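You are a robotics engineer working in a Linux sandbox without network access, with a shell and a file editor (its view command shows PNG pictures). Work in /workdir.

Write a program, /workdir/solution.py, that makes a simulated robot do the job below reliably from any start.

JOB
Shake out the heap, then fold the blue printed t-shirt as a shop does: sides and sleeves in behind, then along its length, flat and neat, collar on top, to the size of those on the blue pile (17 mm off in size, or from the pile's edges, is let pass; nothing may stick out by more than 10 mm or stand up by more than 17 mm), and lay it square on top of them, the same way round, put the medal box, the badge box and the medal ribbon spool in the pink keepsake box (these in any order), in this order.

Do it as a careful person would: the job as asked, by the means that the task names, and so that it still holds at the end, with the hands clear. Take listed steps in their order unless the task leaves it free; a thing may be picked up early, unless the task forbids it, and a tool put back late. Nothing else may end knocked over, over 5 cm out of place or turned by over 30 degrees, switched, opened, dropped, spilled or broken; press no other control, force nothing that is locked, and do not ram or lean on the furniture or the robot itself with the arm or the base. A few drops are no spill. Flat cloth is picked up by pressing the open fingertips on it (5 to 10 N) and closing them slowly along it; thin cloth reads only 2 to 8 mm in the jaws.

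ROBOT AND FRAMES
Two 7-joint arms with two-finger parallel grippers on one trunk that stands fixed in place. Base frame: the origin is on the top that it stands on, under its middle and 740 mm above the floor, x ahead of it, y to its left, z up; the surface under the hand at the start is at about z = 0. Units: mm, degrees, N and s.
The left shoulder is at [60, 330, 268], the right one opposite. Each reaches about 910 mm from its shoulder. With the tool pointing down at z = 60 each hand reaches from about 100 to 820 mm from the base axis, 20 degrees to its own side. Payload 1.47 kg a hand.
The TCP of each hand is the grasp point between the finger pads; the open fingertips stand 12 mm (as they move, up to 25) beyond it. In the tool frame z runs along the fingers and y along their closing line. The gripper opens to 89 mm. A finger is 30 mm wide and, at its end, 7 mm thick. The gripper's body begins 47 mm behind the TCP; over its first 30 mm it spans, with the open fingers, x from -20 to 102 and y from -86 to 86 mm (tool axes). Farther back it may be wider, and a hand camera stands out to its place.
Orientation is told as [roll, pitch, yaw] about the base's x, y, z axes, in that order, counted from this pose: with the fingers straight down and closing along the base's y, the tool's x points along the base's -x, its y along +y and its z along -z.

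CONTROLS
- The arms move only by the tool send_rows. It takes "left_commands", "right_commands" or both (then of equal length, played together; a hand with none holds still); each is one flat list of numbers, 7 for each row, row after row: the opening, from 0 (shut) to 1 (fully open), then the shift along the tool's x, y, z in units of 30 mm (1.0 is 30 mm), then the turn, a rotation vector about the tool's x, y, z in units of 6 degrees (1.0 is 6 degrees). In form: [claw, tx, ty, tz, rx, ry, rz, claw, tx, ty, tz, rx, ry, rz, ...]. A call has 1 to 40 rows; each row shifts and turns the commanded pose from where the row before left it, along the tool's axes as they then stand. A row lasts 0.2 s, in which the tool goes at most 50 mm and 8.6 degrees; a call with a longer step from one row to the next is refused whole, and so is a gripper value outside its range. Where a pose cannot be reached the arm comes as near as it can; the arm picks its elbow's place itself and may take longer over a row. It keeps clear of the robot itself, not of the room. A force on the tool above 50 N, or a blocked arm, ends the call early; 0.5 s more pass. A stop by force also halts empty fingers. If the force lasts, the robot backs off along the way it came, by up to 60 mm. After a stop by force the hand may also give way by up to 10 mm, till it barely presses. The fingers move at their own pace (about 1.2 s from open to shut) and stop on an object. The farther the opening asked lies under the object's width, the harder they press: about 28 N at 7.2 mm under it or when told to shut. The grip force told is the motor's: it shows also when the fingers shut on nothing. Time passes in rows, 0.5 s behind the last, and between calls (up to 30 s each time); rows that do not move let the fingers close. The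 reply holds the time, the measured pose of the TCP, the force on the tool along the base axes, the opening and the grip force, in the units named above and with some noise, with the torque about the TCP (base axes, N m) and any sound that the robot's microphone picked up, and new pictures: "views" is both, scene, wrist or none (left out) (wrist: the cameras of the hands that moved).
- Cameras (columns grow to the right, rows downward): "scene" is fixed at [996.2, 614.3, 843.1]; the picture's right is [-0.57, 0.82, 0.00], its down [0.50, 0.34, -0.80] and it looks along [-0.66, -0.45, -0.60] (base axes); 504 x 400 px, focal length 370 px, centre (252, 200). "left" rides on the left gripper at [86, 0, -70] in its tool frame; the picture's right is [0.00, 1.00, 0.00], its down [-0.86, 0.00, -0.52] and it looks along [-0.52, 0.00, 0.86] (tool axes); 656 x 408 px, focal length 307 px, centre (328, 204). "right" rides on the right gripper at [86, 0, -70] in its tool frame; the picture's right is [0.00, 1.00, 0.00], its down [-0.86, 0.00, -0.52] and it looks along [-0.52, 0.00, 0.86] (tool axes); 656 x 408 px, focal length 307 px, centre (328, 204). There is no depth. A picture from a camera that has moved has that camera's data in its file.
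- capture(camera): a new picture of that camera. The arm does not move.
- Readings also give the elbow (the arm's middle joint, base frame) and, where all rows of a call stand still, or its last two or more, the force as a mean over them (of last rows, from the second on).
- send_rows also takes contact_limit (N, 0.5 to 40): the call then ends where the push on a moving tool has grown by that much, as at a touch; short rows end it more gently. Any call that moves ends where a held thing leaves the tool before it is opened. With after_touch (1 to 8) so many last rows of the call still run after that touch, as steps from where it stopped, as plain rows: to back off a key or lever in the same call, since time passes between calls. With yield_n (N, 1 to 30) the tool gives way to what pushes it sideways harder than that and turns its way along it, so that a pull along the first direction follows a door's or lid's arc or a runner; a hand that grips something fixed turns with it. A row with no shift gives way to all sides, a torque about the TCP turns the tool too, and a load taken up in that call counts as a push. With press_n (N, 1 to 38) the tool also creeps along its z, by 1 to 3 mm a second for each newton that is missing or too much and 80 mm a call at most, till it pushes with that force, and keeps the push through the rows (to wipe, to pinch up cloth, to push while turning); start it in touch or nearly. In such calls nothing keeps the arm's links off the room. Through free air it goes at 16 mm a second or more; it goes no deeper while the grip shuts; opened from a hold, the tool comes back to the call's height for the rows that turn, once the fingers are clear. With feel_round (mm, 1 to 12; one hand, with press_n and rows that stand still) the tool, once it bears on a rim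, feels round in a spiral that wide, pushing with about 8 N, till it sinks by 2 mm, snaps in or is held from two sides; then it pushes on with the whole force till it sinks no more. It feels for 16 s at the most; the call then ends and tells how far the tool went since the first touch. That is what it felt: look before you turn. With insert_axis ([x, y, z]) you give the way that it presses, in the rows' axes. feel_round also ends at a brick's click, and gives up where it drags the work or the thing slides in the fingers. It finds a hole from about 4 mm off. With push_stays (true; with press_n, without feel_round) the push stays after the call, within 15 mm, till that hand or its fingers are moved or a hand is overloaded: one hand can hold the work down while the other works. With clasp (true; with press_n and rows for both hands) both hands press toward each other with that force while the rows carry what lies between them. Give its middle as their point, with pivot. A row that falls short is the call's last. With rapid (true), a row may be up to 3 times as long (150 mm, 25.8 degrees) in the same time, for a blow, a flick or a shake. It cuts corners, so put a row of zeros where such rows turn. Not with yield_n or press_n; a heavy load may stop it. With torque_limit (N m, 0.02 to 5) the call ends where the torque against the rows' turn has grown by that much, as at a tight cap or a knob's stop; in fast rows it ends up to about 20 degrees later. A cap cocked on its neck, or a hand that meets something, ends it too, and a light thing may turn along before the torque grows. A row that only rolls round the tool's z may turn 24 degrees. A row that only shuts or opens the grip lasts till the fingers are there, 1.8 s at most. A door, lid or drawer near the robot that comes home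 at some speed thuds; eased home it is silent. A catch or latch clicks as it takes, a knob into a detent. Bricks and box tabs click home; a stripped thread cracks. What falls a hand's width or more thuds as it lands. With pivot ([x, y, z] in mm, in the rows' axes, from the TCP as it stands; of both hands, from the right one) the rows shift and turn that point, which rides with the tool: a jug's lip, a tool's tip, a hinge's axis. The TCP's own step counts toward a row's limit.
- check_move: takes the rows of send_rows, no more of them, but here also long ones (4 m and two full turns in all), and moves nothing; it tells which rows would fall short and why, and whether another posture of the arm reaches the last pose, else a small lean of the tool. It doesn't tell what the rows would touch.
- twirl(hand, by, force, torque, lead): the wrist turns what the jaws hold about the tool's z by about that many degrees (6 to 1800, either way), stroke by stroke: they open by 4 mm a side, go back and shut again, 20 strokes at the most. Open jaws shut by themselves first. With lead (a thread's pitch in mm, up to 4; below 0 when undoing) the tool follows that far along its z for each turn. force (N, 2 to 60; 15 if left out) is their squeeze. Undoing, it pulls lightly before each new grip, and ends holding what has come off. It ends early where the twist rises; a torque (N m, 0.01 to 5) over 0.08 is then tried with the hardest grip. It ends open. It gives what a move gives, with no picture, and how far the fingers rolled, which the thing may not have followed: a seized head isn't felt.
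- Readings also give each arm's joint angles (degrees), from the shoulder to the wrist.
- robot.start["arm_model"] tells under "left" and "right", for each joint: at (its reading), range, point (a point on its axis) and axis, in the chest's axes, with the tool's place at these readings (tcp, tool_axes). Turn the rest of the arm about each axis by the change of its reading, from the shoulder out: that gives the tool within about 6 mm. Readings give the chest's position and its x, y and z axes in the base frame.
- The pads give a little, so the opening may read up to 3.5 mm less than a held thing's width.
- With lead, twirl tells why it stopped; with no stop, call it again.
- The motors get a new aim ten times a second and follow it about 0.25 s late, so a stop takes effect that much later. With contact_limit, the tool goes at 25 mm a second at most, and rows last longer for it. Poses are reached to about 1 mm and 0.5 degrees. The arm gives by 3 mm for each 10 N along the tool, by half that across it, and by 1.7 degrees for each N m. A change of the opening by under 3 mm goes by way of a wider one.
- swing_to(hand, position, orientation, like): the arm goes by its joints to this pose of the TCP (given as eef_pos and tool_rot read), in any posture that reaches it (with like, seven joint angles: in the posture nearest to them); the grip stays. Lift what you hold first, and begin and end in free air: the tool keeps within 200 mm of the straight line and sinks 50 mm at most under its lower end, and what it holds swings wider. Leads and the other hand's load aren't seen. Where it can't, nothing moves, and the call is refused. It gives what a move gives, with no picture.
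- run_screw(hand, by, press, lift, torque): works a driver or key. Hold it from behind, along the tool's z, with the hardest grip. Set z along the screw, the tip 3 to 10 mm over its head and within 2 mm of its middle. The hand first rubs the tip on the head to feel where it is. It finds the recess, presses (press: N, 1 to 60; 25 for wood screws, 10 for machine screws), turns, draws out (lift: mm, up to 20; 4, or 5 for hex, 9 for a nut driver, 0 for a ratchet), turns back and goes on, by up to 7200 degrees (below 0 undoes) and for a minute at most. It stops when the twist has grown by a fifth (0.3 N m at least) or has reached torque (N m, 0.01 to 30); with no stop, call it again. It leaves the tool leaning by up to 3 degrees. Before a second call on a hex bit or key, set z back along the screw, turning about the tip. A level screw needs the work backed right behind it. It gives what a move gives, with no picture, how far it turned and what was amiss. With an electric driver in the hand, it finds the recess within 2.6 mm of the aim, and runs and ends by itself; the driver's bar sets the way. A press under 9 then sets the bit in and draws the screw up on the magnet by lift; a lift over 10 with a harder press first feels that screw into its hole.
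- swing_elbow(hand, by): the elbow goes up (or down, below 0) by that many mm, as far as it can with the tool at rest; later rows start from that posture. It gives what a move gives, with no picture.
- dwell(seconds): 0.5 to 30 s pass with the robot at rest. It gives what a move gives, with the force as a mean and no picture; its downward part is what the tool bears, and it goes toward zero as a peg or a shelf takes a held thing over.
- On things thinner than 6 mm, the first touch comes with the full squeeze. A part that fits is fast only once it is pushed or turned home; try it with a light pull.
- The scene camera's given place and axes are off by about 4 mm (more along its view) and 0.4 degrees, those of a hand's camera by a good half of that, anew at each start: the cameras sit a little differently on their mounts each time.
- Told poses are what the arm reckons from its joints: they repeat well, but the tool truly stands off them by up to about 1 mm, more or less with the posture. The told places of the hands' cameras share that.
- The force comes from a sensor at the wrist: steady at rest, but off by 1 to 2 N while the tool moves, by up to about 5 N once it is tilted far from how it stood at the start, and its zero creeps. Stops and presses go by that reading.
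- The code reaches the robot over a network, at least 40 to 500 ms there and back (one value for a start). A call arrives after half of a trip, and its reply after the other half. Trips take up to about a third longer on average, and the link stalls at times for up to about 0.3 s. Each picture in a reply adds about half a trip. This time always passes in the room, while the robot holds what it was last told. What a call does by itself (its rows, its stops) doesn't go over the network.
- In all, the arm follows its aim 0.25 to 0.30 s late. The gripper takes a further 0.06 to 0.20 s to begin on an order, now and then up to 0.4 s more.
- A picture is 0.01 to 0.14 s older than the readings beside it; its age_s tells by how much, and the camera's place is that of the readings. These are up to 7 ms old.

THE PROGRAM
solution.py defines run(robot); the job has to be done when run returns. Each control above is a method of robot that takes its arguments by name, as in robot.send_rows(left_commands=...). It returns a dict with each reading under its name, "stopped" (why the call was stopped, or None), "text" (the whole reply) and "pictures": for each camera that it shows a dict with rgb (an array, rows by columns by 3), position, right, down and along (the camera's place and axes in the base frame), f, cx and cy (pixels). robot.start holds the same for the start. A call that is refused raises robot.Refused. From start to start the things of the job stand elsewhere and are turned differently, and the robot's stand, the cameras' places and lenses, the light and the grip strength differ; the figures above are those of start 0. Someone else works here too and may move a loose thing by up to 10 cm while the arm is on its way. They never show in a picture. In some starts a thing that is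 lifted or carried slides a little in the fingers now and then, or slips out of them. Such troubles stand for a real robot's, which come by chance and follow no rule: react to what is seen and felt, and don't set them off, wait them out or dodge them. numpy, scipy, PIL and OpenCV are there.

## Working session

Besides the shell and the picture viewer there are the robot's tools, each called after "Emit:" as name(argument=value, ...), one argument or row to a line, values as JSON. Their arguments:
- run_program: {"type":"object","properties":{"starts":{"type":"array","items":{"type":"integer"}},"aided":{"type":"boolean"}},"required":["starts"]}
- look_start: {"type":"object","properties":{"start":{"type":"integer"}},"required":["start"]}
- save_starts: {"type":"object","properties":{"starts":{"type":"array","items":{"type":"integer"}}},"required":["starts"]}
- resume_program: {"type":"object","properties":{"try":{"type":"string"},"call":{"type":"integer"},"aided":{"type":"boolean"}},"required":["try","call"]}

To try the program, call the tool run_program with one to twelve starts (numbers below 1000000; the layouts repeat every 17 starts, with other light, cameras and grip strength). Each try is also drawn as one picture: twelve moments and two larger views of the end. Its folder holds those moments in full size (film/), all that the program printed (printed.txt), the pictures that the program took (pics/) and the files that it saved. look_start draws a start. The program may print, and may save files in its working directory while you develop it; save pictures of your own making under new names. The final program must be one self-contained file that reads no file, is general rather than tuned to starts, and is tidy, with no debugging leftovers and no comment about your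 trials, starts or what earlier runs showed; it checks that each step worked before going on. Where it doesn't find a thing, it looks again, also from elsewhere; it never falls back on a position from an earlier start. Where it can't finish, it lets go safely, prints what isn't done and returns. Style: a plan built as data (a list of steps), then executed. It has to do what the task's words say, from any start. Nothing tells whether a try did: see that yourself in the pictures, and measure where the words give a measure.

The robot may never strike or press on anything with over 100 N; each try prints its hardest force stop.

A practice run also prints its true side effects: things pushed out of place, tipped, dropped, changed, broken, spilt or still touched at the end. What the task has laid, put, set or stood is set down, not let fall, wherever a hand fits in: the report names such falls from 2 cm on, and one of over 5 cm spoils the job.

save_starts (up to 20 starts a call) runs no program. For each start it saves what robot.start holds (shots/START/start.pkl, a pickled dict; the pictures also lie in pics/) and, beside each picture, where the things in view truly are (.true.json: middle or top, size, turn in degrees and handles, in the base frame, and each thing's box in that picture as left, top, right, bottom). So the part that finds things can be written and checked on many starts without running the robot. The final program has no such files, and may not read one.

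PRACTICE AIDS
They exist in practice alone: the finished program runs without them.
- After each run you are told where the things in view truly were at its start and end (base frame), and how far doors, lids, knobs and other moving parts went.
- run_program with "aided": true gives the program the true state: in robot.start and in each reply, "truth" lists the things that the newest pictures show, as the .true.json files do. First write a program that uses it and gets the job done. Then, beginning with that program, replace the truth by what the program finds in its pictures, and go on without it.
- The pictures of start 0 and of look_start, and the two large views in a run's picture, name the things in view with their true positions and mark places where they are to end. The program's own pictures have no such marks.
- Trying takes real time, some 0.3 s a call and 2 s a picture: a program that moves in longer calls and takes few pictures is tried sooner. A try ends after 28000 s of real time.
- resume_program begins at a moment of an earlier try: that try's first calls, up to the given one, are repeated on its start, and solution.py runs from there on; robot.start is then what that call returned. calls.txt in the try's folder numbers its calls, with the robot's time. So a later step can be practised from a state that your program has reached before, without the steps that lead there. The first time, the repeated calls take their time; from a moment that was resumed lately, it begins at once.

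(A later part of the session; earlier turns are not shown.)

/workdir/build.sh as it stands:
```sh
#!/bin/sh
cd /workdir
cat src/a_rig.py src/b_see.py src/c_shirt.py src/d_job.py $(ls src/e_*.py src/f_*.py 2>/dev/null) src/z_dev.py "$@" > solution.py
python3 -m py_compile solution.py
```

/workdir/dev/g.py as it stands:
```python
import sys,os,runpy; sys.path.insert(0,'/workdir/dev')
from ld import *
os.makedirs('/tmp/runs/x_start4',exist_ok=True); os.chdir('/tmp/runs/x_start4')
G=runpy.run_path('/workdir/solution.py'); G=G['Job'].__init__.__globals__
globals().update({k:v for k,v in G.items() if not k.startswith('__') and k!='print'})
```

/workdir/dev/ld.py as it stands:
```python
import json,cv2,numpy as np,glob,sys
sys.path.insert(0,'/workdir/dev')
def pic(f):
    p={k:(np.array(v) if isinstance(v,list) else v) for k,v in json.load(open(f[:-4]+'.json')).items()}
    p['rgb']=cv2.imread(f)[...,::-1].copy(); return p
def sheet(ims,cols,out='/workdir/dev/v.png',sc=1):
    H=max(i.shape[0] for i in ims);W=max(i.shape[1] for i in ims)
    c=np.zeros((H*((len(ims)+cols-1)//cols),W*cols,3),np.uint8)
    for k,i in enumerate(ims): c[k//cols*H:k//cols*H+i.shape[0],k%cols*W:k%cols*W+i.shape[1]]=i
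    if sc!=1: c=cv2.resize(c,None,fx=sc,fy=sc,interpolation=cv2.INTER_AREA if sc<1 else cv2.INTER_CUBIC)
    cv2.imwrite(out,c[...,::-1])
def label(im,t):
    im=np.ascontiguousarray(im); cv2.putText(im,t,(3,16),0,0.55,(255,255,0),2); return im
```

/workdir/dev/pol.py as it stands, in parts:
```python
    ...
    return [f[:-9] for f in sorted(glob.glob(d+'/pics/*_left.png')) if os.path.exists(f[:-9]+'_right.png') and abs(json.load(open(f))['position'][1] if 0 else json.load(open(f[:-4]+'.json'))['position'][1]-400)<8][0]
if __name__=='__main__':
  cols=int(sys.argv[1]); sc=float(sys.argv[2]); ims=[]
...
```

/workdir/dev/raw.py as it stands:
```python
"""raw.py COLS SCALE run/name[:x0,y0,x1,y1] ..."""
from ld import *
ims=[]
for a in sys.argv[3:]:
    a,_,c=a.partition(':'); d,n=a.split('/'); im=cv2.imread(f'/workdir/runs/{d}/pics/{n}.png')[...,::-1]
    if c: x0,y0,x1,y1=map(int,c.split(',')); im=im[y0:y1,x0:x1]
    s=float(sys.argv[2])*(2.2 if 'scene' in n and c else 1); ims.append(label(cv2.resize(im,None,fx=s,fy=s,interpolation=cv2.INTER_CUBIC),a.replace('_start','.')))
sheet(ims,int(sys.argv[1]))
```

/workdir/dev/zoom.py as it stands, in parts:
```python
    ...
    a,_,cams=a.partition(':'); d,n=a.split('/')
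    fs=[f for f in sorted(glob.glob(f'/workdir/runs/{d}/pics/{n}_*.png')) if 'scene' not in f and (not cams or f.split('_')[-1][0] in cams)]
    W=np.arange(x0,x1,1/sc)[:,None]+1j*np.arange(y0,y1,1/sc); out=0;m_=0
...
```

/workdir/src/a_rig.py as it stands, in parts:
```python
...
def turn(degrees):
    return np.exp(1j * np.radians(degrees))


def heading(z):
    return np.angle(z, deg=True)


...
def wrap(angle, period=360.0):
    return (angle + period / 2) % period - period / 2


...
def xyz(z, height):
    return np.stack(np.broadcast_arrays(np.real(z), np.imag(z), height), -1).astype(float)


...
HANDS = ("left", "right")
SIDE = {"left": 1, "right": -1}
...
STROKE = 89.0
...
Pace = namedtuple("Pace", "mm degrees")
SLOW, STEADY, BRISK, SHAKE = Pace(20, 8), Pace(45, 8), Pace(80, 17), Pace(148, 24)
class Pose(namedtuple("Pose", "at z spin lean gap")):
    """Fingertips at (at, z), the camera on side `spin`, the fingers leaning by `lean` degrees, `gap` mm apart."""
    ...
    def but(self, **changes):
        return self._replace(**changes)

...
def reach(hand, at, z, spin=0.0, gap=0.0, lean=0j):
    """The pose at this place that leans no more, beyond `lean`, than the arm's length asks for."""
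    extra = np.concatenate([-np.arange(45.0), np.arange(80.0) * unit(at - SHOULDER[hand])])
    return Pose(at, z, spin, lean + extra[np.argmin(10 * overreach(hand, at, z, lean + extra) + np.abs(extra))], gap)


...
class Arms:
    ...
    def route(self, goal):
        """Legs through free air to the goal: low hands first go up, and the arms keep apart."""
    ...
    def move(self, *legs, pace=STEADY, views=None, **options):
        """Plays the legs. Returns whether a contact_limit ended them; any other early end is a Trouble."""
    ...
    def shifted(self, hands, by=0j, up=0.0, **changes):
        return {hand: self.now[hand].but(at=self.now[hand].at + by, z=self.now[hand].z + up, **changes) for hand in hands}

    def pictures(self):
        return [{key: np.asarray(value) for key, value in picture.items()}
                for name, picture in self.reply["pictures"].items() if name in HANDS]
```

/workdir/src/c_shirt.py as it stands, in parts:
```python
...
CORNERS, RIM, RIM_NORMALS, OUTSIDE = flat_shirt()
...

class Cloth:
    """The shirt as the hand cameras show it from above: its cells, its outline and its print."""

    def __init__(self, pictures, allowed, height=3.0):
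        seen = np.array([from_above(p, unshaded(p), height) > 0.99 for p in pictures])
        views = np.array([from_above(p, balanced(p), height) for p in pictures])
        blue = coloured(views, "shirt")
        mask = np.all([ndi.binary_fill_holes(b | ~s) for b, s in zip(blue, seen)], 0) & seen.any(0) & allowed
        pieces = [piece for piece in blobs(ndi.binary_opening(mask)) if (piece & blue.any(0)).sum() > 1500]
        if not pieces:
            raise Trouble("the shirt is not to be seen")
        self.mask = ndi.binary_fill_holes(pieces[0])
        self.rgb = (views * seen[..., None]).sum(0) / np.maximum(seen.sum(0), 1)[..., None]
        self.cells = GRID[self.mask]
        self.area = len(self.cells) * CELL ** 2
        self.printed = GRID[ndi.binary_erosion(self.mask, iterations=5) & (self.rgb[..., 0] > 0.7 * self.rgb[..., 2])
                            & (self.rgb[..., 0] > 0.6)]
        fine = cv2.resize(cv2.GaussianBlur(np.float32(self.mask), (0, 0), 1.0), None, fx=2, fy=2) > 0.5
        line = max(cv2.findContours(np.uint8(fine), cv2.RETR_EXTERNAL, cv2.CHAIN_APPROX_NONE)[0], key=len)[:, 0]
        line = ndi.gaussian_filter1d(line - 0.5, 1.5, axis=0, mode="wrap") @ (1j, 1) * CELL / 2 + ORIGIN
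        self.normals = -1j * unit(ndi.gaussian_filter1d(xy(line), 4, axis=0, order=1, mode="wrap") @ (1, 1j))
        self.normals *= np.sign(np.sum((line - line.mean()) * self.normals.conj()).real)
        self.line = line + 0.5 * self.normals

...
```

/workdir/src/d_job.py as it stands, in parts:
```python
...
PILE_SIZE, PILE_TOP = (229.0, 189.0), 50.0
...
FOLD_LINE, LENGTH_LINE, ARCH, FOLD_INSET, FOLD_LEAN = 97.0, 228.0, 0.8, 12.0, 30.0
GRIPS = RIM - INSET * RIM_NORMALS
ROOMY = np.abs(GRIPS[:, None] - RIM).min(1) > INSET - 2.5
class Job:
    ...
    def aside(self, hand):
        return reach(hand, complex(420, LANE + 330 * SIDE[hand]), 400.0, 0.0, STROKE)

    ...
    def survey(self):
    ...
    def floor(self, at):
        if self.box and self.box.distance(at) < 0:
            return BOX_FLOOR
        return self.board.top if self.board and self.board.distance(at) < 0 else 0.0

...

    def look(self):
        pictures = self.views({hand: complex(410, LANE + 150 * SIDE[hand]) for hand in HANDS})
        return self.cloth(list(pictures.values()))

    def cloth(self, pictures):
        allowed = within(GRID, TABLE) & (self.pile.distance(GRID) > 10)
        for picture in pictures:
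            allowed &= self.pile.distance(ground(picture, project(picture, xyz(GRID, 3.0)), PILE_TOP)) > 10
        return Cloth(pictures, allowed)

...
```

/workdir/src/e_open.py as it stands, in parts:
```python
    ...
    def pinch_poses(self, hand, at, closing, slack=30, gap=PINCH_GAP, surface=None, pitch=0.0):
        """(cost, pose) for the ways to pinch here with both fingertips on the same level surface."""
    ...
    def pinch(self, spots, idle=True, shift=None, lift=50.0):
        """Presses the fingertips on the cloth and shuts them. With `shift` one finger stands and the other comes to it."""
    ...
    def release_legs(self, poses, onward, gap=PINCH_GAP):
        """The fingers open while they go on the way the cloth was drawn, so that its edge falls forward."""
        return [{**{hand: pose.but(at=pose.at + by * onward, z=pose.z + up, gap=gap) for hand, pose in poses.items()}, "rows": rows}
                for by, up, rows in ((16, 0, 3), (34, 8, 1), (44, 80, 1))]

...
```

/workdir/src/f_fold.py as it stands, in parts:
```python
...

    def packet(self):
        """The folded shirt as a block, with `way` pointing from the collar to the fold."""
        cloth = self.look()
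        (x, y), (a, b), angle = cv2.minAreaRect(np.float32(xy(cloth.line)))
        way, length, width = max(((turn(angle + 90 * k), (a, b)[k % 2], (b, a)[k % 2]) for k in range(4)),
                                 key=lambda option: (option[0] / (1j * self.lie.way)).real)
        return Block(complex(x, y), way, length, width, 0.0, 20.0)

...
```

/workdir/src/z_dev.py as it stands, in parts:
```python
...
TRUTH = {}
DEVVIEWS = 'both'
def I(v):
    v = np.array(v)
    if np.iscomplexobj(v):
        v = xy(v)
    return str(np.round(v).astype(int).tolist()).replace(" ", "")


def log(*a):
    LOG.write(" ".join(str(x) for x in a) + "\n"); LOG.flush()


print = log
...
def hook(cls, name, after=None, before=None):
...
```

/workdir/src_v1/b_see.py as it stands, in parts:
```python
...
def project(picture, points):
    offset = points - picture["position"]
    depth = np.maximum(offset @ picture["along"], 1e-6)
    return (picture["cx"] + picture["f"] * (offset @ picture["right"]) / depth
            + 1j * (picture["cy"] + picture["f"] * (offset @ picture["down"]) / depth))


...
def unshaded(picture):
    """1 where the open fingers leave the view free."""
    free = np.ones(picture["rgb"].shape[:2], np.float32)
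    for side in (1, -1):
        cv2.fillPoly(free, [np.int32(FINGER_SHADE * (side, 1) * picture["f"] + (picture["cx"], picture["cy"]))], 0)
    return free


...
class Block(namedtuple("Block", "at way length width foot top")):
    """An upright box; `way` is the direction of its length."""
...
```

View /workdir/dev/v.png

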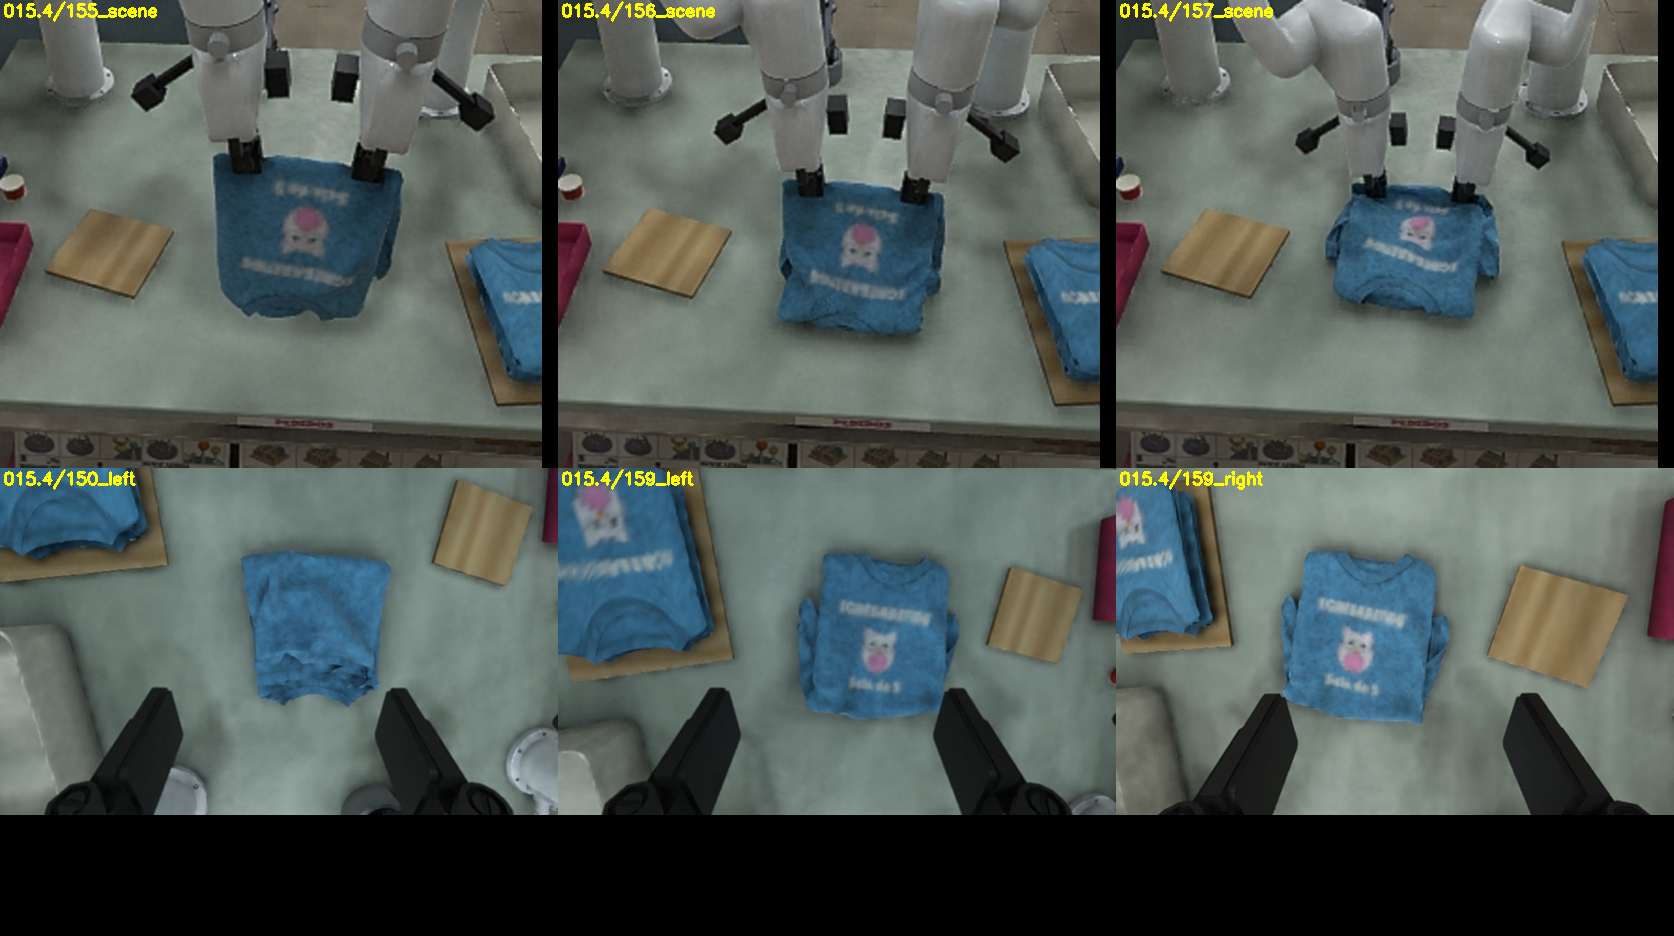

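```bash
cd /workdir
grep -n -i "swap\|sideways\|across" src_v1/e_open.py | head -20; grep -l -i "PINCH" runs/010_start*/log.txt | head -12; for n in 0 1 2 3 4 5; do grep "PINCH\|shirt out" runs/010_start$n/log.txt | cut -c1-130 | sed "s/^/$n /"; done
```

```text
68:        across = unit(spots["left"].at - spots["right"].at) * turn(swing)
69:        return {hand: reach(hand, middle + SIDE[hand] * across * span / 2, z, spots[hand].spin + swing) for hand in HANDS}
92:        across = 1j * unit(left - right)
93:        ways = [self.pinch_poses(hand, at, across, 45) for hand, at in zip(HANDS, (left, right))]
170:        """Takes both shoulders if they lie open. If that would leave the print up, the shirt is first laid sideways."""
181:            for left, right, slant in ((left, right, 0.0), (right, left, -SIDEWAYS * np.sign(swing)), (right, left, SIDEWAYS * np.sign(swing))):
runs/010_start0/log.txt
runs/010_start1/log.txt
runs/010_start10/log.txt
runs/010_start12/log.txt
runs/010_start14/log.txt
runs/010_start2/log.txt
runs/010_start3/log.txt
runs/010_start4/log.txt
runs/010_start5/log.txt
runs/010_start7/log.txt
runs/010_start8/log.txt
0 PINCH hang_by_tip l [460,189] z2 spin -35 lean 0 own [-145,205]
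0 PINCH hang_by_tip r [526,67] z2 spin -19 lean 0
0 PINCH hang_by_tip l [363,55] z2 spin 4 lean 0 own [-137,354]
0 PINCH hang_by_tip r [607,85] z2 spin 12 lean 0
0 PINCH by_shoulders l [432,-16] z2 spin 47 lean 0 own [101,46] r [304,-153] z2 spin 62 lean 0 own [-86,29]
0 opening the shirt out: the fingers shut on nothing
0 PINCH by_edge l [269,264] z5 spin -36 lean 10 own [139,392] r [477,114] z2 spin -36 lean 0 own [221,149]
0 PINCH hang_by_tip l [633,79] z2 spin 7 lean 0 own [232,119]
0 PINCH hang_by_tip r [613,202] z7 spin 26 lean 20
0 PINCH by_shoulders l [217,244] z7 spin -36 lean 18 own [144,63] r [417,100] z2 spin -36 lean 0 own [-101,45]
0 PINCH by_edge l [576,31] z2 spin 21 lean 0 own [-133,409] r [327,-62] z2 spin 21 lean 0 own [133,404]
1 PINCH hang_by_tip r [449,36] z2 spin 51 lean 0 own [-112,205]
1 PINCH hang_by_tip l [527,63] z2 spin 22 lean 0
1 PINCH by_shoulders l [407,85] z2 spin 51 lean 0 own [122,60] r [277,-78] z2 spin 51 lean 0 own [-85,37]
1 PINCH by_edge l [226,71] z2 spin -4 lean 0 own [-159,91] r [551,47] z2 spin -4 lean 0 own [-87,409]
1 PINCH by_edge l [490,177] z2 spin 87 lean 0 own [-133,410] r [477,-77] z2 spin 87 lean 0 own [121,403]
1 PINCH by_edge l [286,231] z4 spin -89 lean 8 own [136,343] r [288,-35] z2 spin -89 lean 0 own [-130,332]
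1 PINCH by_edge l [288,235] z4 spin -87 lean 8 own [139,260] r [302,-46] z2 spin -87 lean 0 own [-143,259]
1 PINCH by_shoulders l [424,236] z2 spin -86 lean 0 own [122,57] r [439,-8] z2 spin -86 lean 0 own [-123,58]
2 PINCH hang_by_tip l [456,193] z2 spin -35 lean 0 own [28,260]
2 PINCH hang_by_tip r [600,84] z2 spin 0 lean 0
2 PINCH hang_by_tip l [477,188] z2 spin 48 lean 0 own [-128,405]
2 PINCH hang_by_tip r [548,168] z3 spin 38 lean 2
2 PINCH by_edge l [289,190] z2 spin 113 lean 0 own [28,416] r [354,36] z2 spin -67 lean 0 own [139,290]
2 PINCH by_edge l [390,183] z2 spin 76 lean 0 own [-136,379] r [322,-82] z2 spin 76 lean 0 own [137,373]
2 PINCH hang_by_tip r [317,-58] z2 spin 48 lean 0 own [194,200]
2 PINCH hang_by_tip l [459,140] z2 spin 46 lean 0
2 PINCH by_edge l [415,88] z2 spin 55 lean 0 own [-133,408] r [275,-113] z2 spin 55 lean 0 own [112,414]
2 PINCH by_edge l [284,239] z4 spin -5 lean 6 own [-51,406] r [457,225] z2 spin -5 lean 0 own [123,414]
3 PINCH hang_by_tip l [457,197] z2 spin -36 lean 0 own [-145,208]
3 PINCH hang_by_tip r [588,75] z2 spin -25 lean 0
3 PINCH by_edge l [481,210] z2 spin 83 lean 0 own [-135,411] r [450,-59] z2 spin 83 lean 0 own [136,403]
3 PINCH by_shoulders l [549,203] z2 spin 84 lean 0 own [101,45] r [529,4] z2 spin 84 lean 0 own [-99,50]
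3 PINCH by_edge l [515,70] z2 spin 10 lean 0 own [137,379] r [249,24] z2 spin 10 lean 0 own [-133,371]
3 PINCH by_edge l [539,269] z2 spin 89 lean 0 own [-130,406] r [537,8] z2 spin 89 lean 0 own [131,407]
3 PINCH by_edge l [301,257] z3 spin -63 lean 4 own [136,331] r [439,-18] z2 spin -63 lean 0 own [-131,179]
3 PINCH by_shoulders l [437,76] z2 spin 59 lean 0 own [99,49] r [333,-96] z2 spin 59 lean 0 own [-102,43]
4 PINCH hang_by_tip l [477,178] z2 spin 79 lean 0 own [-86,436]
4 PINCH hang_by_tip r [382,28] z2 spin -48 lean 0
4 PINCH by_edge l [314,214] z2 spin 11 lean 0 own [129,257] r [468,160] z2 spin -19 lean 0 own [222,122]
4 PINCH by_shoulders l [511,149] z2 spin 28 lean 0 own [123,58] r [296,33] z2 spin 28 lean 0 own [-122,58]
4 PINCH by_shoulders l [243,229] z7 spin 87 lean 20 own [-120,61] r [231,-13] z2 spin 87 lean 0 own [122,59]
4 PINCH by_shoulders l [237,243] z8 spin 87 lean 26 own [-127,53] r [226,6] z2 spin 87 lean 0 own [111,42]
4 PINCH by_shoulders l [235,223] z7 spin 90 lean 20 own [-121,61] r [234,-16] z2 spin 90 lean 0 own [118,47]
4 PINCH by_edge l [569,268] z2 spin -84 lean 0 own [-136,409] r [595,-3] z2 spin -84 lean 0 own [136,409]
5 PINCH hang_by_tip r [453,36] z2 spin 52 lean 0 own [-114,206]
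5 PINCH hang_by_tip l [609,115] z2 spin 35 lean 0
5 PINCH by_edge l [381,207] z2 spin 70 lean 0 own [225,128] r [282,-72] z2 spin 70 lean 0 own [-52,23]
5 opening the shirt out: stopped in row 9 (right hand): the held thing left the tool; the commanded pose is now the measured one
5 PINCH by_edge l [329,94] z2 spin -22 lean 0 own [57,410] r [500,27] z2 spin -22 lean 0 own [-126,403]
5 PINCH by_edge l [485,266] z2 spin -69 lean 0 own [-130,410] r [580,21] z2 spin -69 lean 0 own [132,405]
5 PINCH by_edge l [288,257] z5 spin -89 lean 12 own [135,349] r [291,-13] z2 spin -89 lean 0 own [-135,344]
5 PINCH by_edge l [292,259] z5 spin 90 lean 12 own [135,278] r [290,-21] z2 spin 90 lean 0 own [-143,241]
5 PINCH by_shoulders l [432,264] z2 spin 89 lean 0 own [153,68] r [425,-44] z2 spin 89 lean 0 own [-155,70]
```

```bash
cd /workdir
python3 - <<'E'
def sub(f,a,b):
    s=open(f).read(); assert a in s,(f,a); open(f,'w').write(s.replace(a,b,1))
sub('src/c_shirt.py','''        mask = np.all([ndi.binary_fill_holes(b | ~s) for b, s in zip(blue, seen)], 0) & seen.any(0) & allowed
''','''        mask = np.all([~large(s & ~b) for b, s in zip(blue, seen)], 0) & blue_near(blue & seen) & seen.any(0) & allowed
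''')
sub('src/c_shirt.py','''class Cloth:''','''def large(mask):
    """The parts of the mask that are larger than any piece of the print."""
    labels, _ = ndi.label(mask)
    return mask & (np.bincount(labels.ravel()) > 2500)[labels]


class Cloth:''')
sub('src/c_shirt.py',' & blue_near(blue & seen)','')
s=open('src/f_fold.py').read()
s=s[:s.index('    def packet(self):')]+'''    def packet(self, way):
        """The folded shirt as a block whose `way`, from the collar to the fold, is near the given one."""
        cloth = self.look(10.0)
        ways = way * turn(np.arange(-25, 25, 0.5))
        straight = np.exp(-(wrap(heading(cloth.normals / ways[:, None]), 90) / 6) ** 2)
        way = ways[np.argmax(straight.sum(1))]
        own = cloth.line / way
        facing = [own[np.abs(heading(cloth.normals / (way * out))) < 20] for out in (1, 1j, -1j)]
        fold, left, right = np.median(facing[0].real), np.median(facing[1].imag), np.median(facing[2].imag)
        collar = np.mean([own.real[side * (own.imag - (left + right) / 2) > 0].min() for side in (1, -1)])
        return Block(way * complex(fold + collar, left + right) / 2, way, fold - collar, left - right, 0.0, 25.0)

    def turn_round(self, packet):
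        """Draws the packet round on the table by its fold, till the fold is toward the robot."""
        swing = heading(-1 / packet.way) % 360
        ways = self.pinch_poses("left", packet.at + packet.way * (packet.length / 2 - 8), packet.way, 0, 40.0)
        spot = min((way for _, way in ways), key=lambda way: abs(way.spin + 90))
        self.pinch({"left": spot}, shift=-packet.way, lift=12.0)
        held = self.arms.now["left"]
        pivot, legs = held.at - TURN_RADIUS * packet.way, []
        for share in np.linspace(0, 1, 19)[1:]:
            angle = swing * np.clip(1.3 * share - 0.3, 0, 1)
            at = pivot + (TURN_PIVOT - pivot) * min(1.0, 2 * share) + TURN_RADIUS * packet.way * turn(angle)
            legs.append({"left": reach("left", at, held.z, held.spin + angle)})
        self.arms.move(*legs, pace=Pace(25, 8))
        self.arms.move(*self.release_legs(legs[-1], -0.6, 30.0))

    def stack(self, packet):
        """Lifts the packet by the corners of its open end and lays it over onto the pile, fold first."""
        arms, pile, out = self.arms, self.pile, -packet.way
        spots = {}
        for hand in HANDS:
            at = packet.at + out * (packet.length / 2 - CORNER_HOLD + 25 + 1j * SIDE[hand] * (packet.width / 2 - 20))
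            ways = self.pinch_poses(hand, at, out, 0, 50.0)
            pose = min((way for _, way in ways), key=lambda way: abs(way.spin - 90 * SIDE[hand]))
            spots[hand] = pose.but(lean=1j * out * CORNER_LEAN[hand], z=pose.z + 2 + abs(CORNER_LEAN[hand]) / 5)
        self.pinch(spots, shift=-out, lift=25.0)
        held, hang = arms.shifted(HANDS), packet.length - CORNER_HOLD
        middle, swing = (held["left"].at + held["right"].at) / 2, heading(pile.way / out)

        def pair(at, z, swing=0.0, lean=0j):
            return {hand: reach(hand, at + (pose.at - middle) * turn(swing), z, pose.spin + swing, 0.0, pose.lean * turn(swing) + lean)
                    for hand, pose in held.items()}

        far, near = pile.at + pile.way * (packet.length / 2 + 10), pile.at + pile.way * (packet.length / 2 - hang - 4)
        top = PILE_TOP + hang
        arms.move(pair(middle - 0.12 * hang * out, 0.5 * hang), pair(middle - 0.5 * hang * out, 0.9 * hang),
                  pair(middle - 0.8 * hang * out, top + 45), pace=Pace(30, 8), views=DEVVIEWS)
        over = [pair(middle + (far - middle) * share - 60 * (1 - share), top + 45, swing * share) for share in (0.3, 0.55, 0.8, 1)]
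        arms.move(*over, {"rows": 3}, pace=Pace(30, 8), views=DEVVIEWS)
        down = [pair(far + (near - far) * share, PILE_TOP + 20 + (hang - 20) * rise, swing, 25 * share * pile.way)
                for share, rise in ((0, 1.03), (0.1, 0.92), (0.4, 0.68), (0.7, 0.38), (0.92, 0.08), (1, 0))]
        arms.move(*down[:3], pace=Pace(20, 8), views=DEVVIEWS)
        arms.move(*down[3:], pace=Pace(20, 8), views=DEVVIEWS)
        arms.move(*self.release_legs(down[-1], -pile.way, 30.0), views=DEVVIEWS)
'''
open('src/f_fold.py','w').write(s)
sub('src/d_job.py','''GRIPS = RIM''','''TURN_RADIUS, TURN_PIVOT = 145.0, 480 + 85j
CORNER_HOLD, CORNER_LEAN = 56.0, {"left": -5.0, "right": 20.0}
GRIPS = RIM''')
sub('src/d_job.py','''    def look(self):''','''    def look(self, height=3.0):''')
sub('src/d_job.py','''list(pictures.values()))

    def cloth(self, pictures):''','''list(pictures.values()), height)

    def cloth(self, pictures, height=3.0):''')
sub('src/d_job.py','''return Cloth(pictures, allowed)''','''return Cloth(pictures, allowed, height)''')
E
cat > dev/x2.py <<'E'

hook(Job, "packet", lambda job, b, *a: log("PACKET", I(b.at), round(heading(b.way)), round(b.length), round(b.width)))
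def pile_look(job):
    job.arms.move(*job.arms.route({"right": job.aside("right")}), pace=BRISK)
    for d in (-20 + 70j, -20 - 70j):
        job.arms.move(*job.arms.route({"left": Pose(job.pile.at + d, 290.0, 0.0, 24 + 0j, STROKE)}), {"rows": 2}, pace=BRISK, views="wrist")
    log("PILE", I(job.pile.at), round(heading(job.pile.way)), TRUTH.get("blue printed t-shirt"))

@guarded
def run(robot):
    job = Job(robot); job.survey()
    job.turn_round(job.packet(1))
    job.stack(job.packet(-1))
    pile_look(job)
E
./build.sh dev/x2.py;  R=runs/014_start4/pics; python3 dev/mock.py 4 3 $R/119 $R/145; cat /tmp/runs/mock_start4/log.txt | cut -c1-200
```

```text
ok, robot time 45.4
Wed Dec 23 17:38:42 2026
  #1 survey:642 t3 w0 |l [460,400,453] F[0,0,0] g88.8 e102 |r [460,-230,453] F[0,0,0] g88.8 e43 
  #2 look:679 t4 w1 |l [400,230,473] F[0,0,0] g88.8 e102 |r [400,-70,473] F[0,0,0] g88.8 e43 
LOOK 1 call 2 area 43136 own [[555,110,2],[482,93,1],[429,202,1],[531,32,1]] neck [383,126,2] top 113.0 open 0.2
PACKET [314,86] -1 225 201
PINCH turn_round l [419,85] z2 spin -91 lean 0
  #3 pinch:832 t7 w1 |l [419,85,28] F[0,0,0] g39.91011235955056 e102 |r [420,-250,425] F[0,0,0] g88.8 e43 
  #4 pinch:838 t9 w1 |l [399,85,40] F[0,0,0] g3.0 e102 
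  #5 turn_round:1198 t17 w1 |l [335,85,40] F[0,0,0] g3.0 e102 
  #6 turn_round:1199 t18 w1 |l [309,85,120] F[0,0,0] g29.932584269662918 e102 
  #7 look:679 t20 w1 |l [400,230,473] F[0,0,0] g88.8 e102 |r [400,-70,473] F[0,0,0] g88.8 e43 
LOOK 2 call 7 area 43136 own [[555,110,2],[482,93,1],[429,202,1],[531,32,1]] neck [383,126,2] top 113.0 open 0.2
PACKET [322,86] 179 213 201
PINCH stack l [399,166] z6 spin 89 lean 5 r [396,4] z8 spin -91 lean 20
  #8 pinch:832 t23 w1 |l [399,168,30] F[0,0,0] g49.8876404494382 e102 |r [396,-4,32] F[0,0,0] g49.8876404494382 e43 
  #9 pinch:838 t25 w1 |l [374,168,55] F[0,0,0] g3.0 e102 |r [371,-4,57] F[0,0,0] g3.0 e43 
  #10 stack:1220 t28 w1 |l [252,170,276] F[0,0,0] g3.0 e102 |r [246,-2,275] F[0,0,0] g3.0 e43 
  #11 stack:1223 t33 w1 |l [642,515,277] F[0,0,0] g3.0 e102 |r [650,332,257] F[0,0,0] g3.0 e43 
  #12 stack:1226 t36 w1 |l [570,506,187] F[0,0,0] g3.0 e102 |r [586,329,180] F[0,0,0] g3.0 e43 
  #13 stack:1227 t38 w1 |l [463,493,93] F[0,0,0] g3.0 e102 |r [484,322,91] F[0,0,0] g3.0 e43 
  #14 stack:1228 t40 w1 |l [419,487,173] F[0,0,0] g29.932584269662918 e102 |r [440,317,171] F[0,0,0] g29.932584269662918 e43 
  #15 pile_look:1338 t42 w1 |r [420,-250,425] F[0,0,0] g88.8 e43 
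  #16 pile_look:1340 t44 w1 |l [507,489,313] F[0,0,0] g88.8 e102 
  #17 pile_look:1340 t45 w1 |l [507,349,313] F[0,0,0] g88.8 e102 
PILE [537,419] 7 {'name': 'blue printed t-shirt', 'centre': [475.0, 102.0, 33.0], 'corners': [[578.0, 56.0, 2.0], [486.0, 206.0, 7.0], [362.0, 127.0, 4.0], [447.0, 20.0, 11.0]], 'top_z': 113.0, 'own_c
END t 45.4 wall 1
```

```bash
cd /workdir && sed -i 's/CORNER_HOLD, CORNER_LEAN = 56.0/CORNER_HOLD, CORNER_LEAN = 58.0/' src/d_job.py && ./build.sh dev/x2.py
```

```text
(no output)
```

Emit:
resume_program(
  try="014_start4",
  call=109,
  aided=true,
)

```text
start 4: the program ran to its end; ended at 373 s after 17 calls; force stops 0; side effects: none; picture: runs/016_start4/film.png
truly, at the start (base frame, mm): blue printed t-shirt middle [475.0, 102.0, 33.0], its own corners (two of the hem, then the upper outer ends) [[555.0, 110.0, 2.0], [482.0, 93.0, 1.0], [429.0, 202.0, 1.0], [531.0, 32.0, 1.0]], the middle of its top edge [383.0, 126.0, 2.0], 20% lying open; medal box middle [486.0, -226.0, 19.0], turned 164.0 degrees; keepsake box top [536.0, -364.0, 4.0], turned 90.0 degrees; badge box middle [417.0, -206.0, 20.0], turned 164.0 degrees; medal ribbon spool middle [473.0, -141.0, 21.0], turned 164.0 degrees; folded blue t-shirt middle [537.0, 420.0, 39.0], turned 97.0 degrees; folded blue t-shirt middle [535.0, 417.0, 18.0], turned 95.0 degrees; shirt board middle [534.0, 418.0, 4.0], turned 96.0 degrees; keepsake board middle [461.0, -183.0, 4.0], turned 164.0 degrees; pink keepsake box middle [536.0, -364.0, 23.0], turned 90.0 degrees
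truly, at the end (base frame, mm): blue printed t-shirt middle [552.0, 428.0, 63.0], its own corners (two of the hem, then the upper outer ends) [[479.0, 347.0, 70.0], [454.0, 466.0, 73.0], [542.0, 403.0, 58.0], [567.0, 453.0, 60.0]], the middle of its top edge [470.0, 414.0, 67.0], 28% lying open; medal box middle [312.0, -413.0, 11.0], turned 88.0 degrees; keepsake box top [536.0, -364.0, 4.0], turned 90.0 degrees; badge box middle [393.0, -410.0, 12.0], turned 90.0 degrees; medal ribbon spool middle [350.0, -361.0, 13.0], turned 170.0 degrees; folded blue t-shirt middle [537.0, 420.0, 39.0], turned 97.0 degrees; folded blue t-shirt middle [535.0, 417.0, 18.0], turned 95.0 degrees; shirt board middle [534.0, 418.0, 4.0], turned 96.0 degrees; keepsake board middle [461.0, -183.0, 4.0], turned 164.0 degrees; pink keepsake box middle [536.0, -364.0, 23.0], turned 90.0 degrees
```

```bash
cd /workdir; cat runs/016_start4/log.txt | cut -c1-420; ls runs/016_start4/pics | grep png | tr '\n' ' '
```

```text
Wed Dec 23 17:39:31 2026
  #1 survey:642 t317 w8 |l [460,399,453] F[0,0,0] g88.8 e31 |r [460,-229,453] F[0,0,0] g88.8 e-26 
  #2 look:679 t320 w13 |l [400,231,473] F[0,0,0] g88.8 e47 |r [400,-70,474] F[0,0,0] g88.8 e-3 
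LOOK 1 call 2 area 43172 own [[246,159,20],[230,35,21],[293,116,16],[321,77,14]] neck [217,95,2] top 48.0 open 0.3
PACKET [313,86] -2 225 201
PINCH turn_round l [417,83] z2 spin -92 lean 0
  #3 pinch:832 t323 w22 |l [420,84,28] F[0,1,5] g39.6 e270 |r [419,-250,426] F[0,0,0] g88.8 e19 
  #4 pinch:838 t326 w45 |l [399,84,39] F[0,0,0] g4.0 e257 
  #5 turn_round:1198 t335 w127 |l [336,85,39] F[0,0,0] g4.0 e144 
  #6 turn_round:1199 t337 w144 |l [310,85,119] F[0,0,0] g29.6 e-50 
  #7 look:679 t340 w149 |l [400,229,471] F[0,0,0] g88.8 e-80 |r [399,-70,473] F[0,0,0] g88.8 e-3 
LOOK 2 call 7 area 41628 own [[454,-27,20],[512,88,16],[426,29,16],[414,76,14]] neck [505,23,2] top 46.0 open 0.29
PACKET [415,57] 163 217 198
PINCH stack l [510,110] z6 spin 73 lean 5 r [464,-41] z8 spin -107 lean 20
  #8 pinch:832 t344 w157 |l [512,112,30] F[-1,0,3] g50.8 e139 |r [462,-49,33] F[0,0,1] g50.0 e198 
  #9 pinch:838 t347 w194 |l [489,120,55] F[0,0,0] g6.8 e113 |r [438,-42,57] F[0,0,0] g4.0 e166 
  #10 stack:1220 t350 w228 |l [366,158,278] F[-1,0,0] g6.8 e-53 |r [317,-4,276] F[0,0,0] g4.0 e-42 
  #11 stack:1223 t357 w312 |l [645,514,278] F[0,0,0] g6.8 e277 |r [653,333,259] F[0,0,0] g3.6 e291 
  #12 stack:1226 t360 w346 |l [572,504,188] F[0,0,0] g6.8 e196 |r [589,329,181] F[0,0,0] g3.6 e255 
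  #13 stack:1227 t364 w393 |l [465,492,92] F[0,0,1] g6.4 e112 |r [486,323,91] F[0,0,1] g3.6 e197 
  #14 stack:1228 t366 w415 |l [420,486,173] F[0,0,0] g29.6 e83 |r [442,318,170] F[0,0,0] g30.0 e166 
  #15 pile_look:1338 t369 w420 |r [420,-250,425] F[0,0,0] g88.8 e26 
  #16 pile_look:1340 t371 w423 |l [508,489,313] F[-1,0,0] g88.8 e73 
  #17 pile_look:1340 t373 w426 |l [508,349,313] F[0,0,0] g88.8 e28 
PILE [537,418] 7 {'name': 'blue printed t-shirt', 'centre': [552.0, 428.0, 63.0], 'corners': [[663.0, 350.0, 67.0], [610.0, 544.0, 59.0], [438.0, 488.0, 60.0], [461.0, 329.0, 63.0]], 'top_z': 93.0, 'own_corners': [[479.0, 347.0, 70.0], [454.0, 466.0, 73.0], [542.0, 403.0, 58.0], [567.0, 453.0, 60.0]], 'lies_open': 0.28, 'neck': [470.0, 414.0, 67.0]}
END t 373.2 wall 425
149_left.png 149_right.png 150_left.png 150_right.png 151_left.png 151_right.png 157_left.png 157_right.png 160_left.png 160_right.png 160_scene.png 161_left.png 161_right.png 161_scene.png 162_left.png 162_right.png 162_scene.png 163_left.png 163_right.png 163_scene.png 164_left.png 164_right.png 164_scene.png 166_left.png 167_left.png 
```

```bash
cd /workdir/dev; python3 zoom.py 2 280 600 -100 220 12 1.4 016_start4/157; cp v.png /tmp/a.png; python3 zoom.py 2 380 700 270 590 62 1.4 016_start4/167;  cp v.png /tmp/b.png; python3 raw.py 4 0.8 016_start4/160_scene:110,110,370,360 016_start4/161_scene:244,130,504,400 016_start4/162_scene:244,130,504,400 016_start4/163_scene:244,130,504,400 016_start4/164_scene:244,130,504,400 016_start4/166_left:130,0,656,408; python3 -c "
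import cv2
v=cv2.imread('v.png');a=cv2.imread('/tmp/a.png')[:,:448];b=cv2.imread('/tmp/b.png')[:,:448]
v[480:928,915:915+448]=a; v[480:928,1370:1370+448]=b; cv2.imwrite('v.png',v)"
```

```text
(no output)
```

View /workdir/dev/v.png

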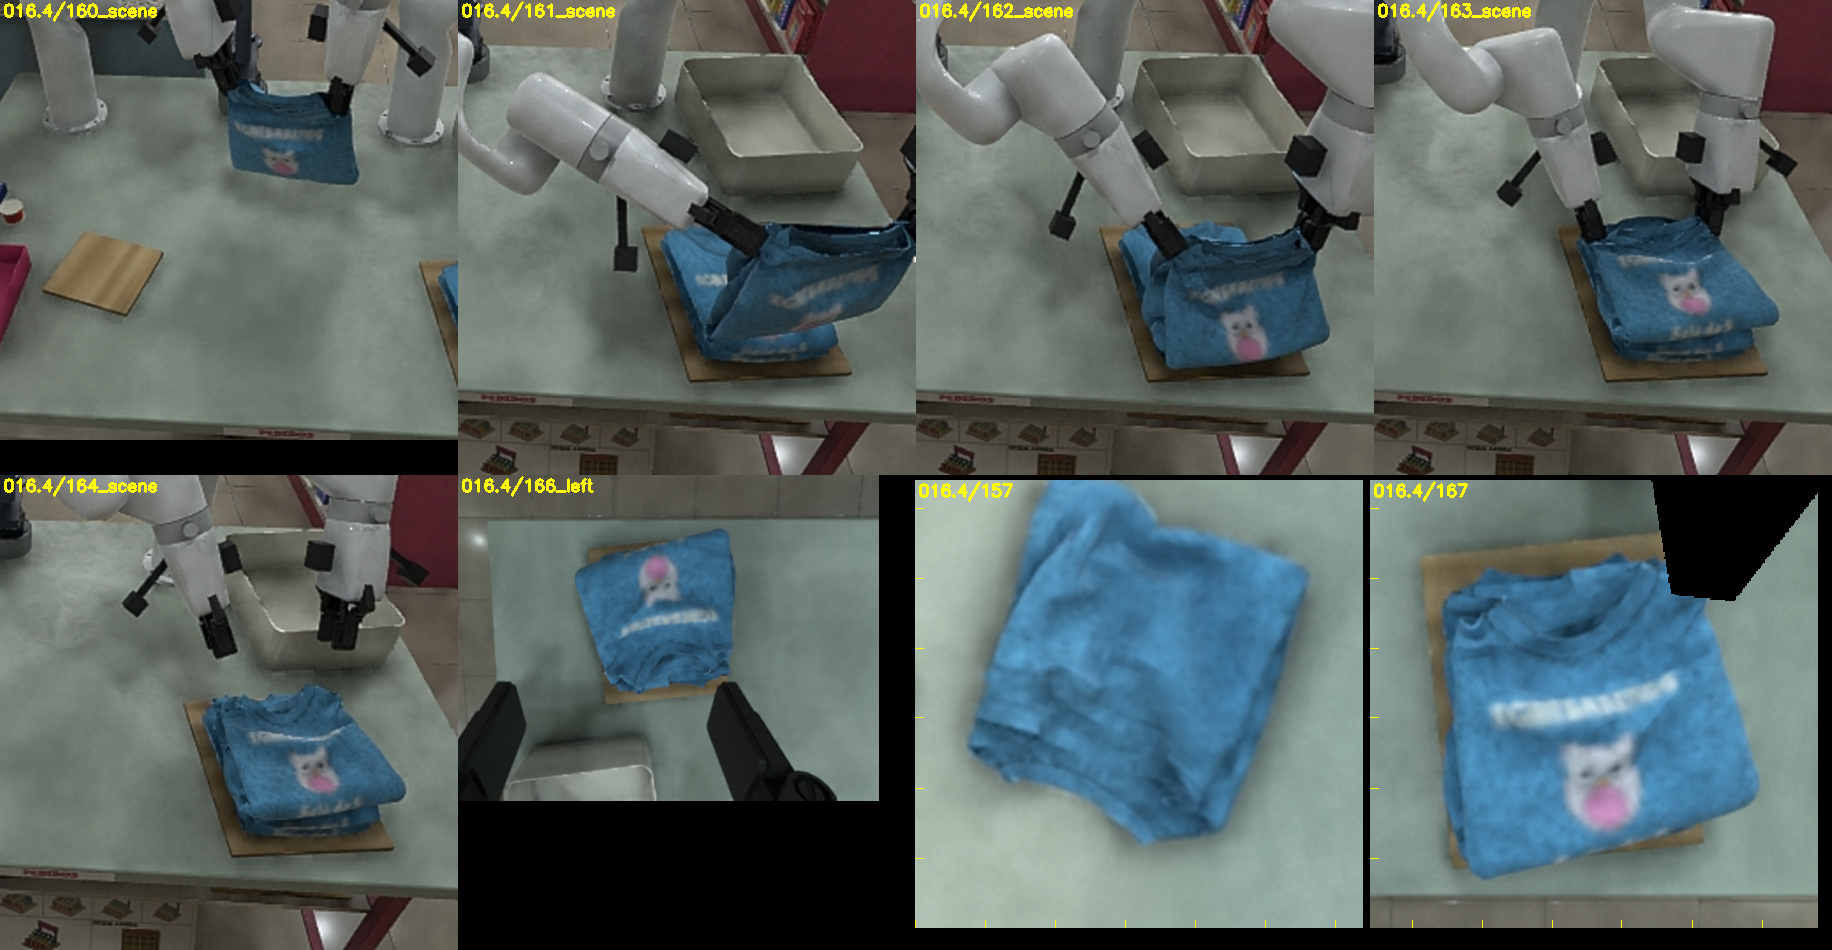

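```bash
cd /workdir
cat > dev/hm.py <<'E'
"""hm.py COLS run/n1,n2:cx,cy,floor[,half_x,half_y] ... -> picture + stereo height map"""
from g import *
import sys,glob
def heights(ps,W,zs):
    grey=[]
    for q in ps:
        g=np.log(q['rgb'].astype(np.float32).mean(2)+8); grey.append(cv2.GaussianBlur(g,(0,0),.7)-cv2.GaussianBlur(g,(0,0),3.5))
    cost=[];rgbs=[]
    for z in zs:
        v=[];m=[];c=[]
        for q,g in zip(ps,grey):
            px=project(q,xyz(W,z))-(.5+.5j); X,Y=px.real.astype(np.float32),px.imag.astype(np.float32)
            v.append(cv2.remap(g,X,Y,1)); m.append(cv2.remap(unshaded(q),X,Y,1)>.99); c.append(cv2.remap(q['rgb'],X,Y,1))
        B=lambda a:cv2.GaussianBlur(np.float32(a),(0,0),4.5); s=0;n=0
        for i in range(len(ps)):
            for j in range(i):
                k=m[i]&m[j]; s=s+k*B(v[i]*v[j])/np.sqrt(B(v[i]**2)*B(v[j]**2)+1e-9); n=n+k
        cost.append(s/np.maximum(n,1)); rgbs.append((np.array(c)*np.array(m)[...,None]).sum(0)/np.maximum(np.sum(m,0),1)[...,None])
    cost=ndi.gaussian_filter(np.array(cost),(0.7,1.5,1.5)); k=ndi.median_filter(cost.argmax(0),5)
    return zs[k],cost.max(0),np.take_along_axis(np.array(rgbs),k[None,...,None],0)[0]
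if __name__=='__main__':
  ims=[]
  for a in sys.argv[2:]:
    a,_,c=a.partition(':'); d,ns=a.split('/'); cx,cy,fl,*h=map(float,c.split(',')); hx,hy=h or (150,140)
    ps=[pic(f) for n in ns.split(',') for f in sorted(glob.glob(f'/workdir/runs/{d}/pics/{n}_*.png')) if 'scene' not in f]
    W=np.arange(cx-hx,cx+hx,1.25)[:,None]+1j*np.arange(cy-hy,cy+hy,1.25)
    z,q,rgb=heights(ps,W,np.arange(fl-(45 if fl>20 else 2),fl+56,1.5)); z=z-fl
    blue=ndi.binary_fill_holes((rgb[...,2]>1.4*rgb[...,0]))&(z>2)
    t=z[ndi.binary_erosion(blue,iterations=4)&(q>.35)]
    txt=' '.join(str(int(v)) for v in np.percentile(t,(10,50,90,99.7))); print(a,'pct 10/50/90/max',txt)
    col=cv2.applyColorMap(np.uint8(np.clip(z/50*255,0,255)),cv2.COLORMAP_TURBO)[...,::-1].copy(); col[q<.25]//=3
    for k in range(0,51,10): cv2.rectangle(col,(k*2,len(col)-6),(k*2+19,len(col)),cv2.applyColorMap(np.uint8([[k/50*255]]),cv2.COLORMAP_TURBO)[0,0,::-1].tolist(),-1)
    up=lambda im:cv2.resize(im,None,fx=1.5,fy=1.5)
    ims+=[label(up(np.uint8(np.clip(rgb*1.25,0,255))),a.replace('_start','.')),label(up(col),txt)]
  sheet(ims,int(sys.argv[1]))
E
cd dev; python3 hm.py 6 016_start4/166,167:540,425,50 015_start4/150:315,90,0 015_start4/159:440,88,0 014_start4/138:410,90,0,235,140 016_start4/157:410,57,0 016_start4/151:535,420,50
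```

```text
016_start4/166,167 pct 10/50/90/max 19 28 36 39
015_start4/150 pct 10/50/90/max 10 23 41 53
015_start4/159 pct 10/50/90/max 11 19 28 47
014_start4/138 pct 10/50/90/max 4 13 26 55
016_start4/157 pct 10/50/90/max 14 26 37 55
016_start4/151 pct 10/50/90/max 3 3 6 6
```

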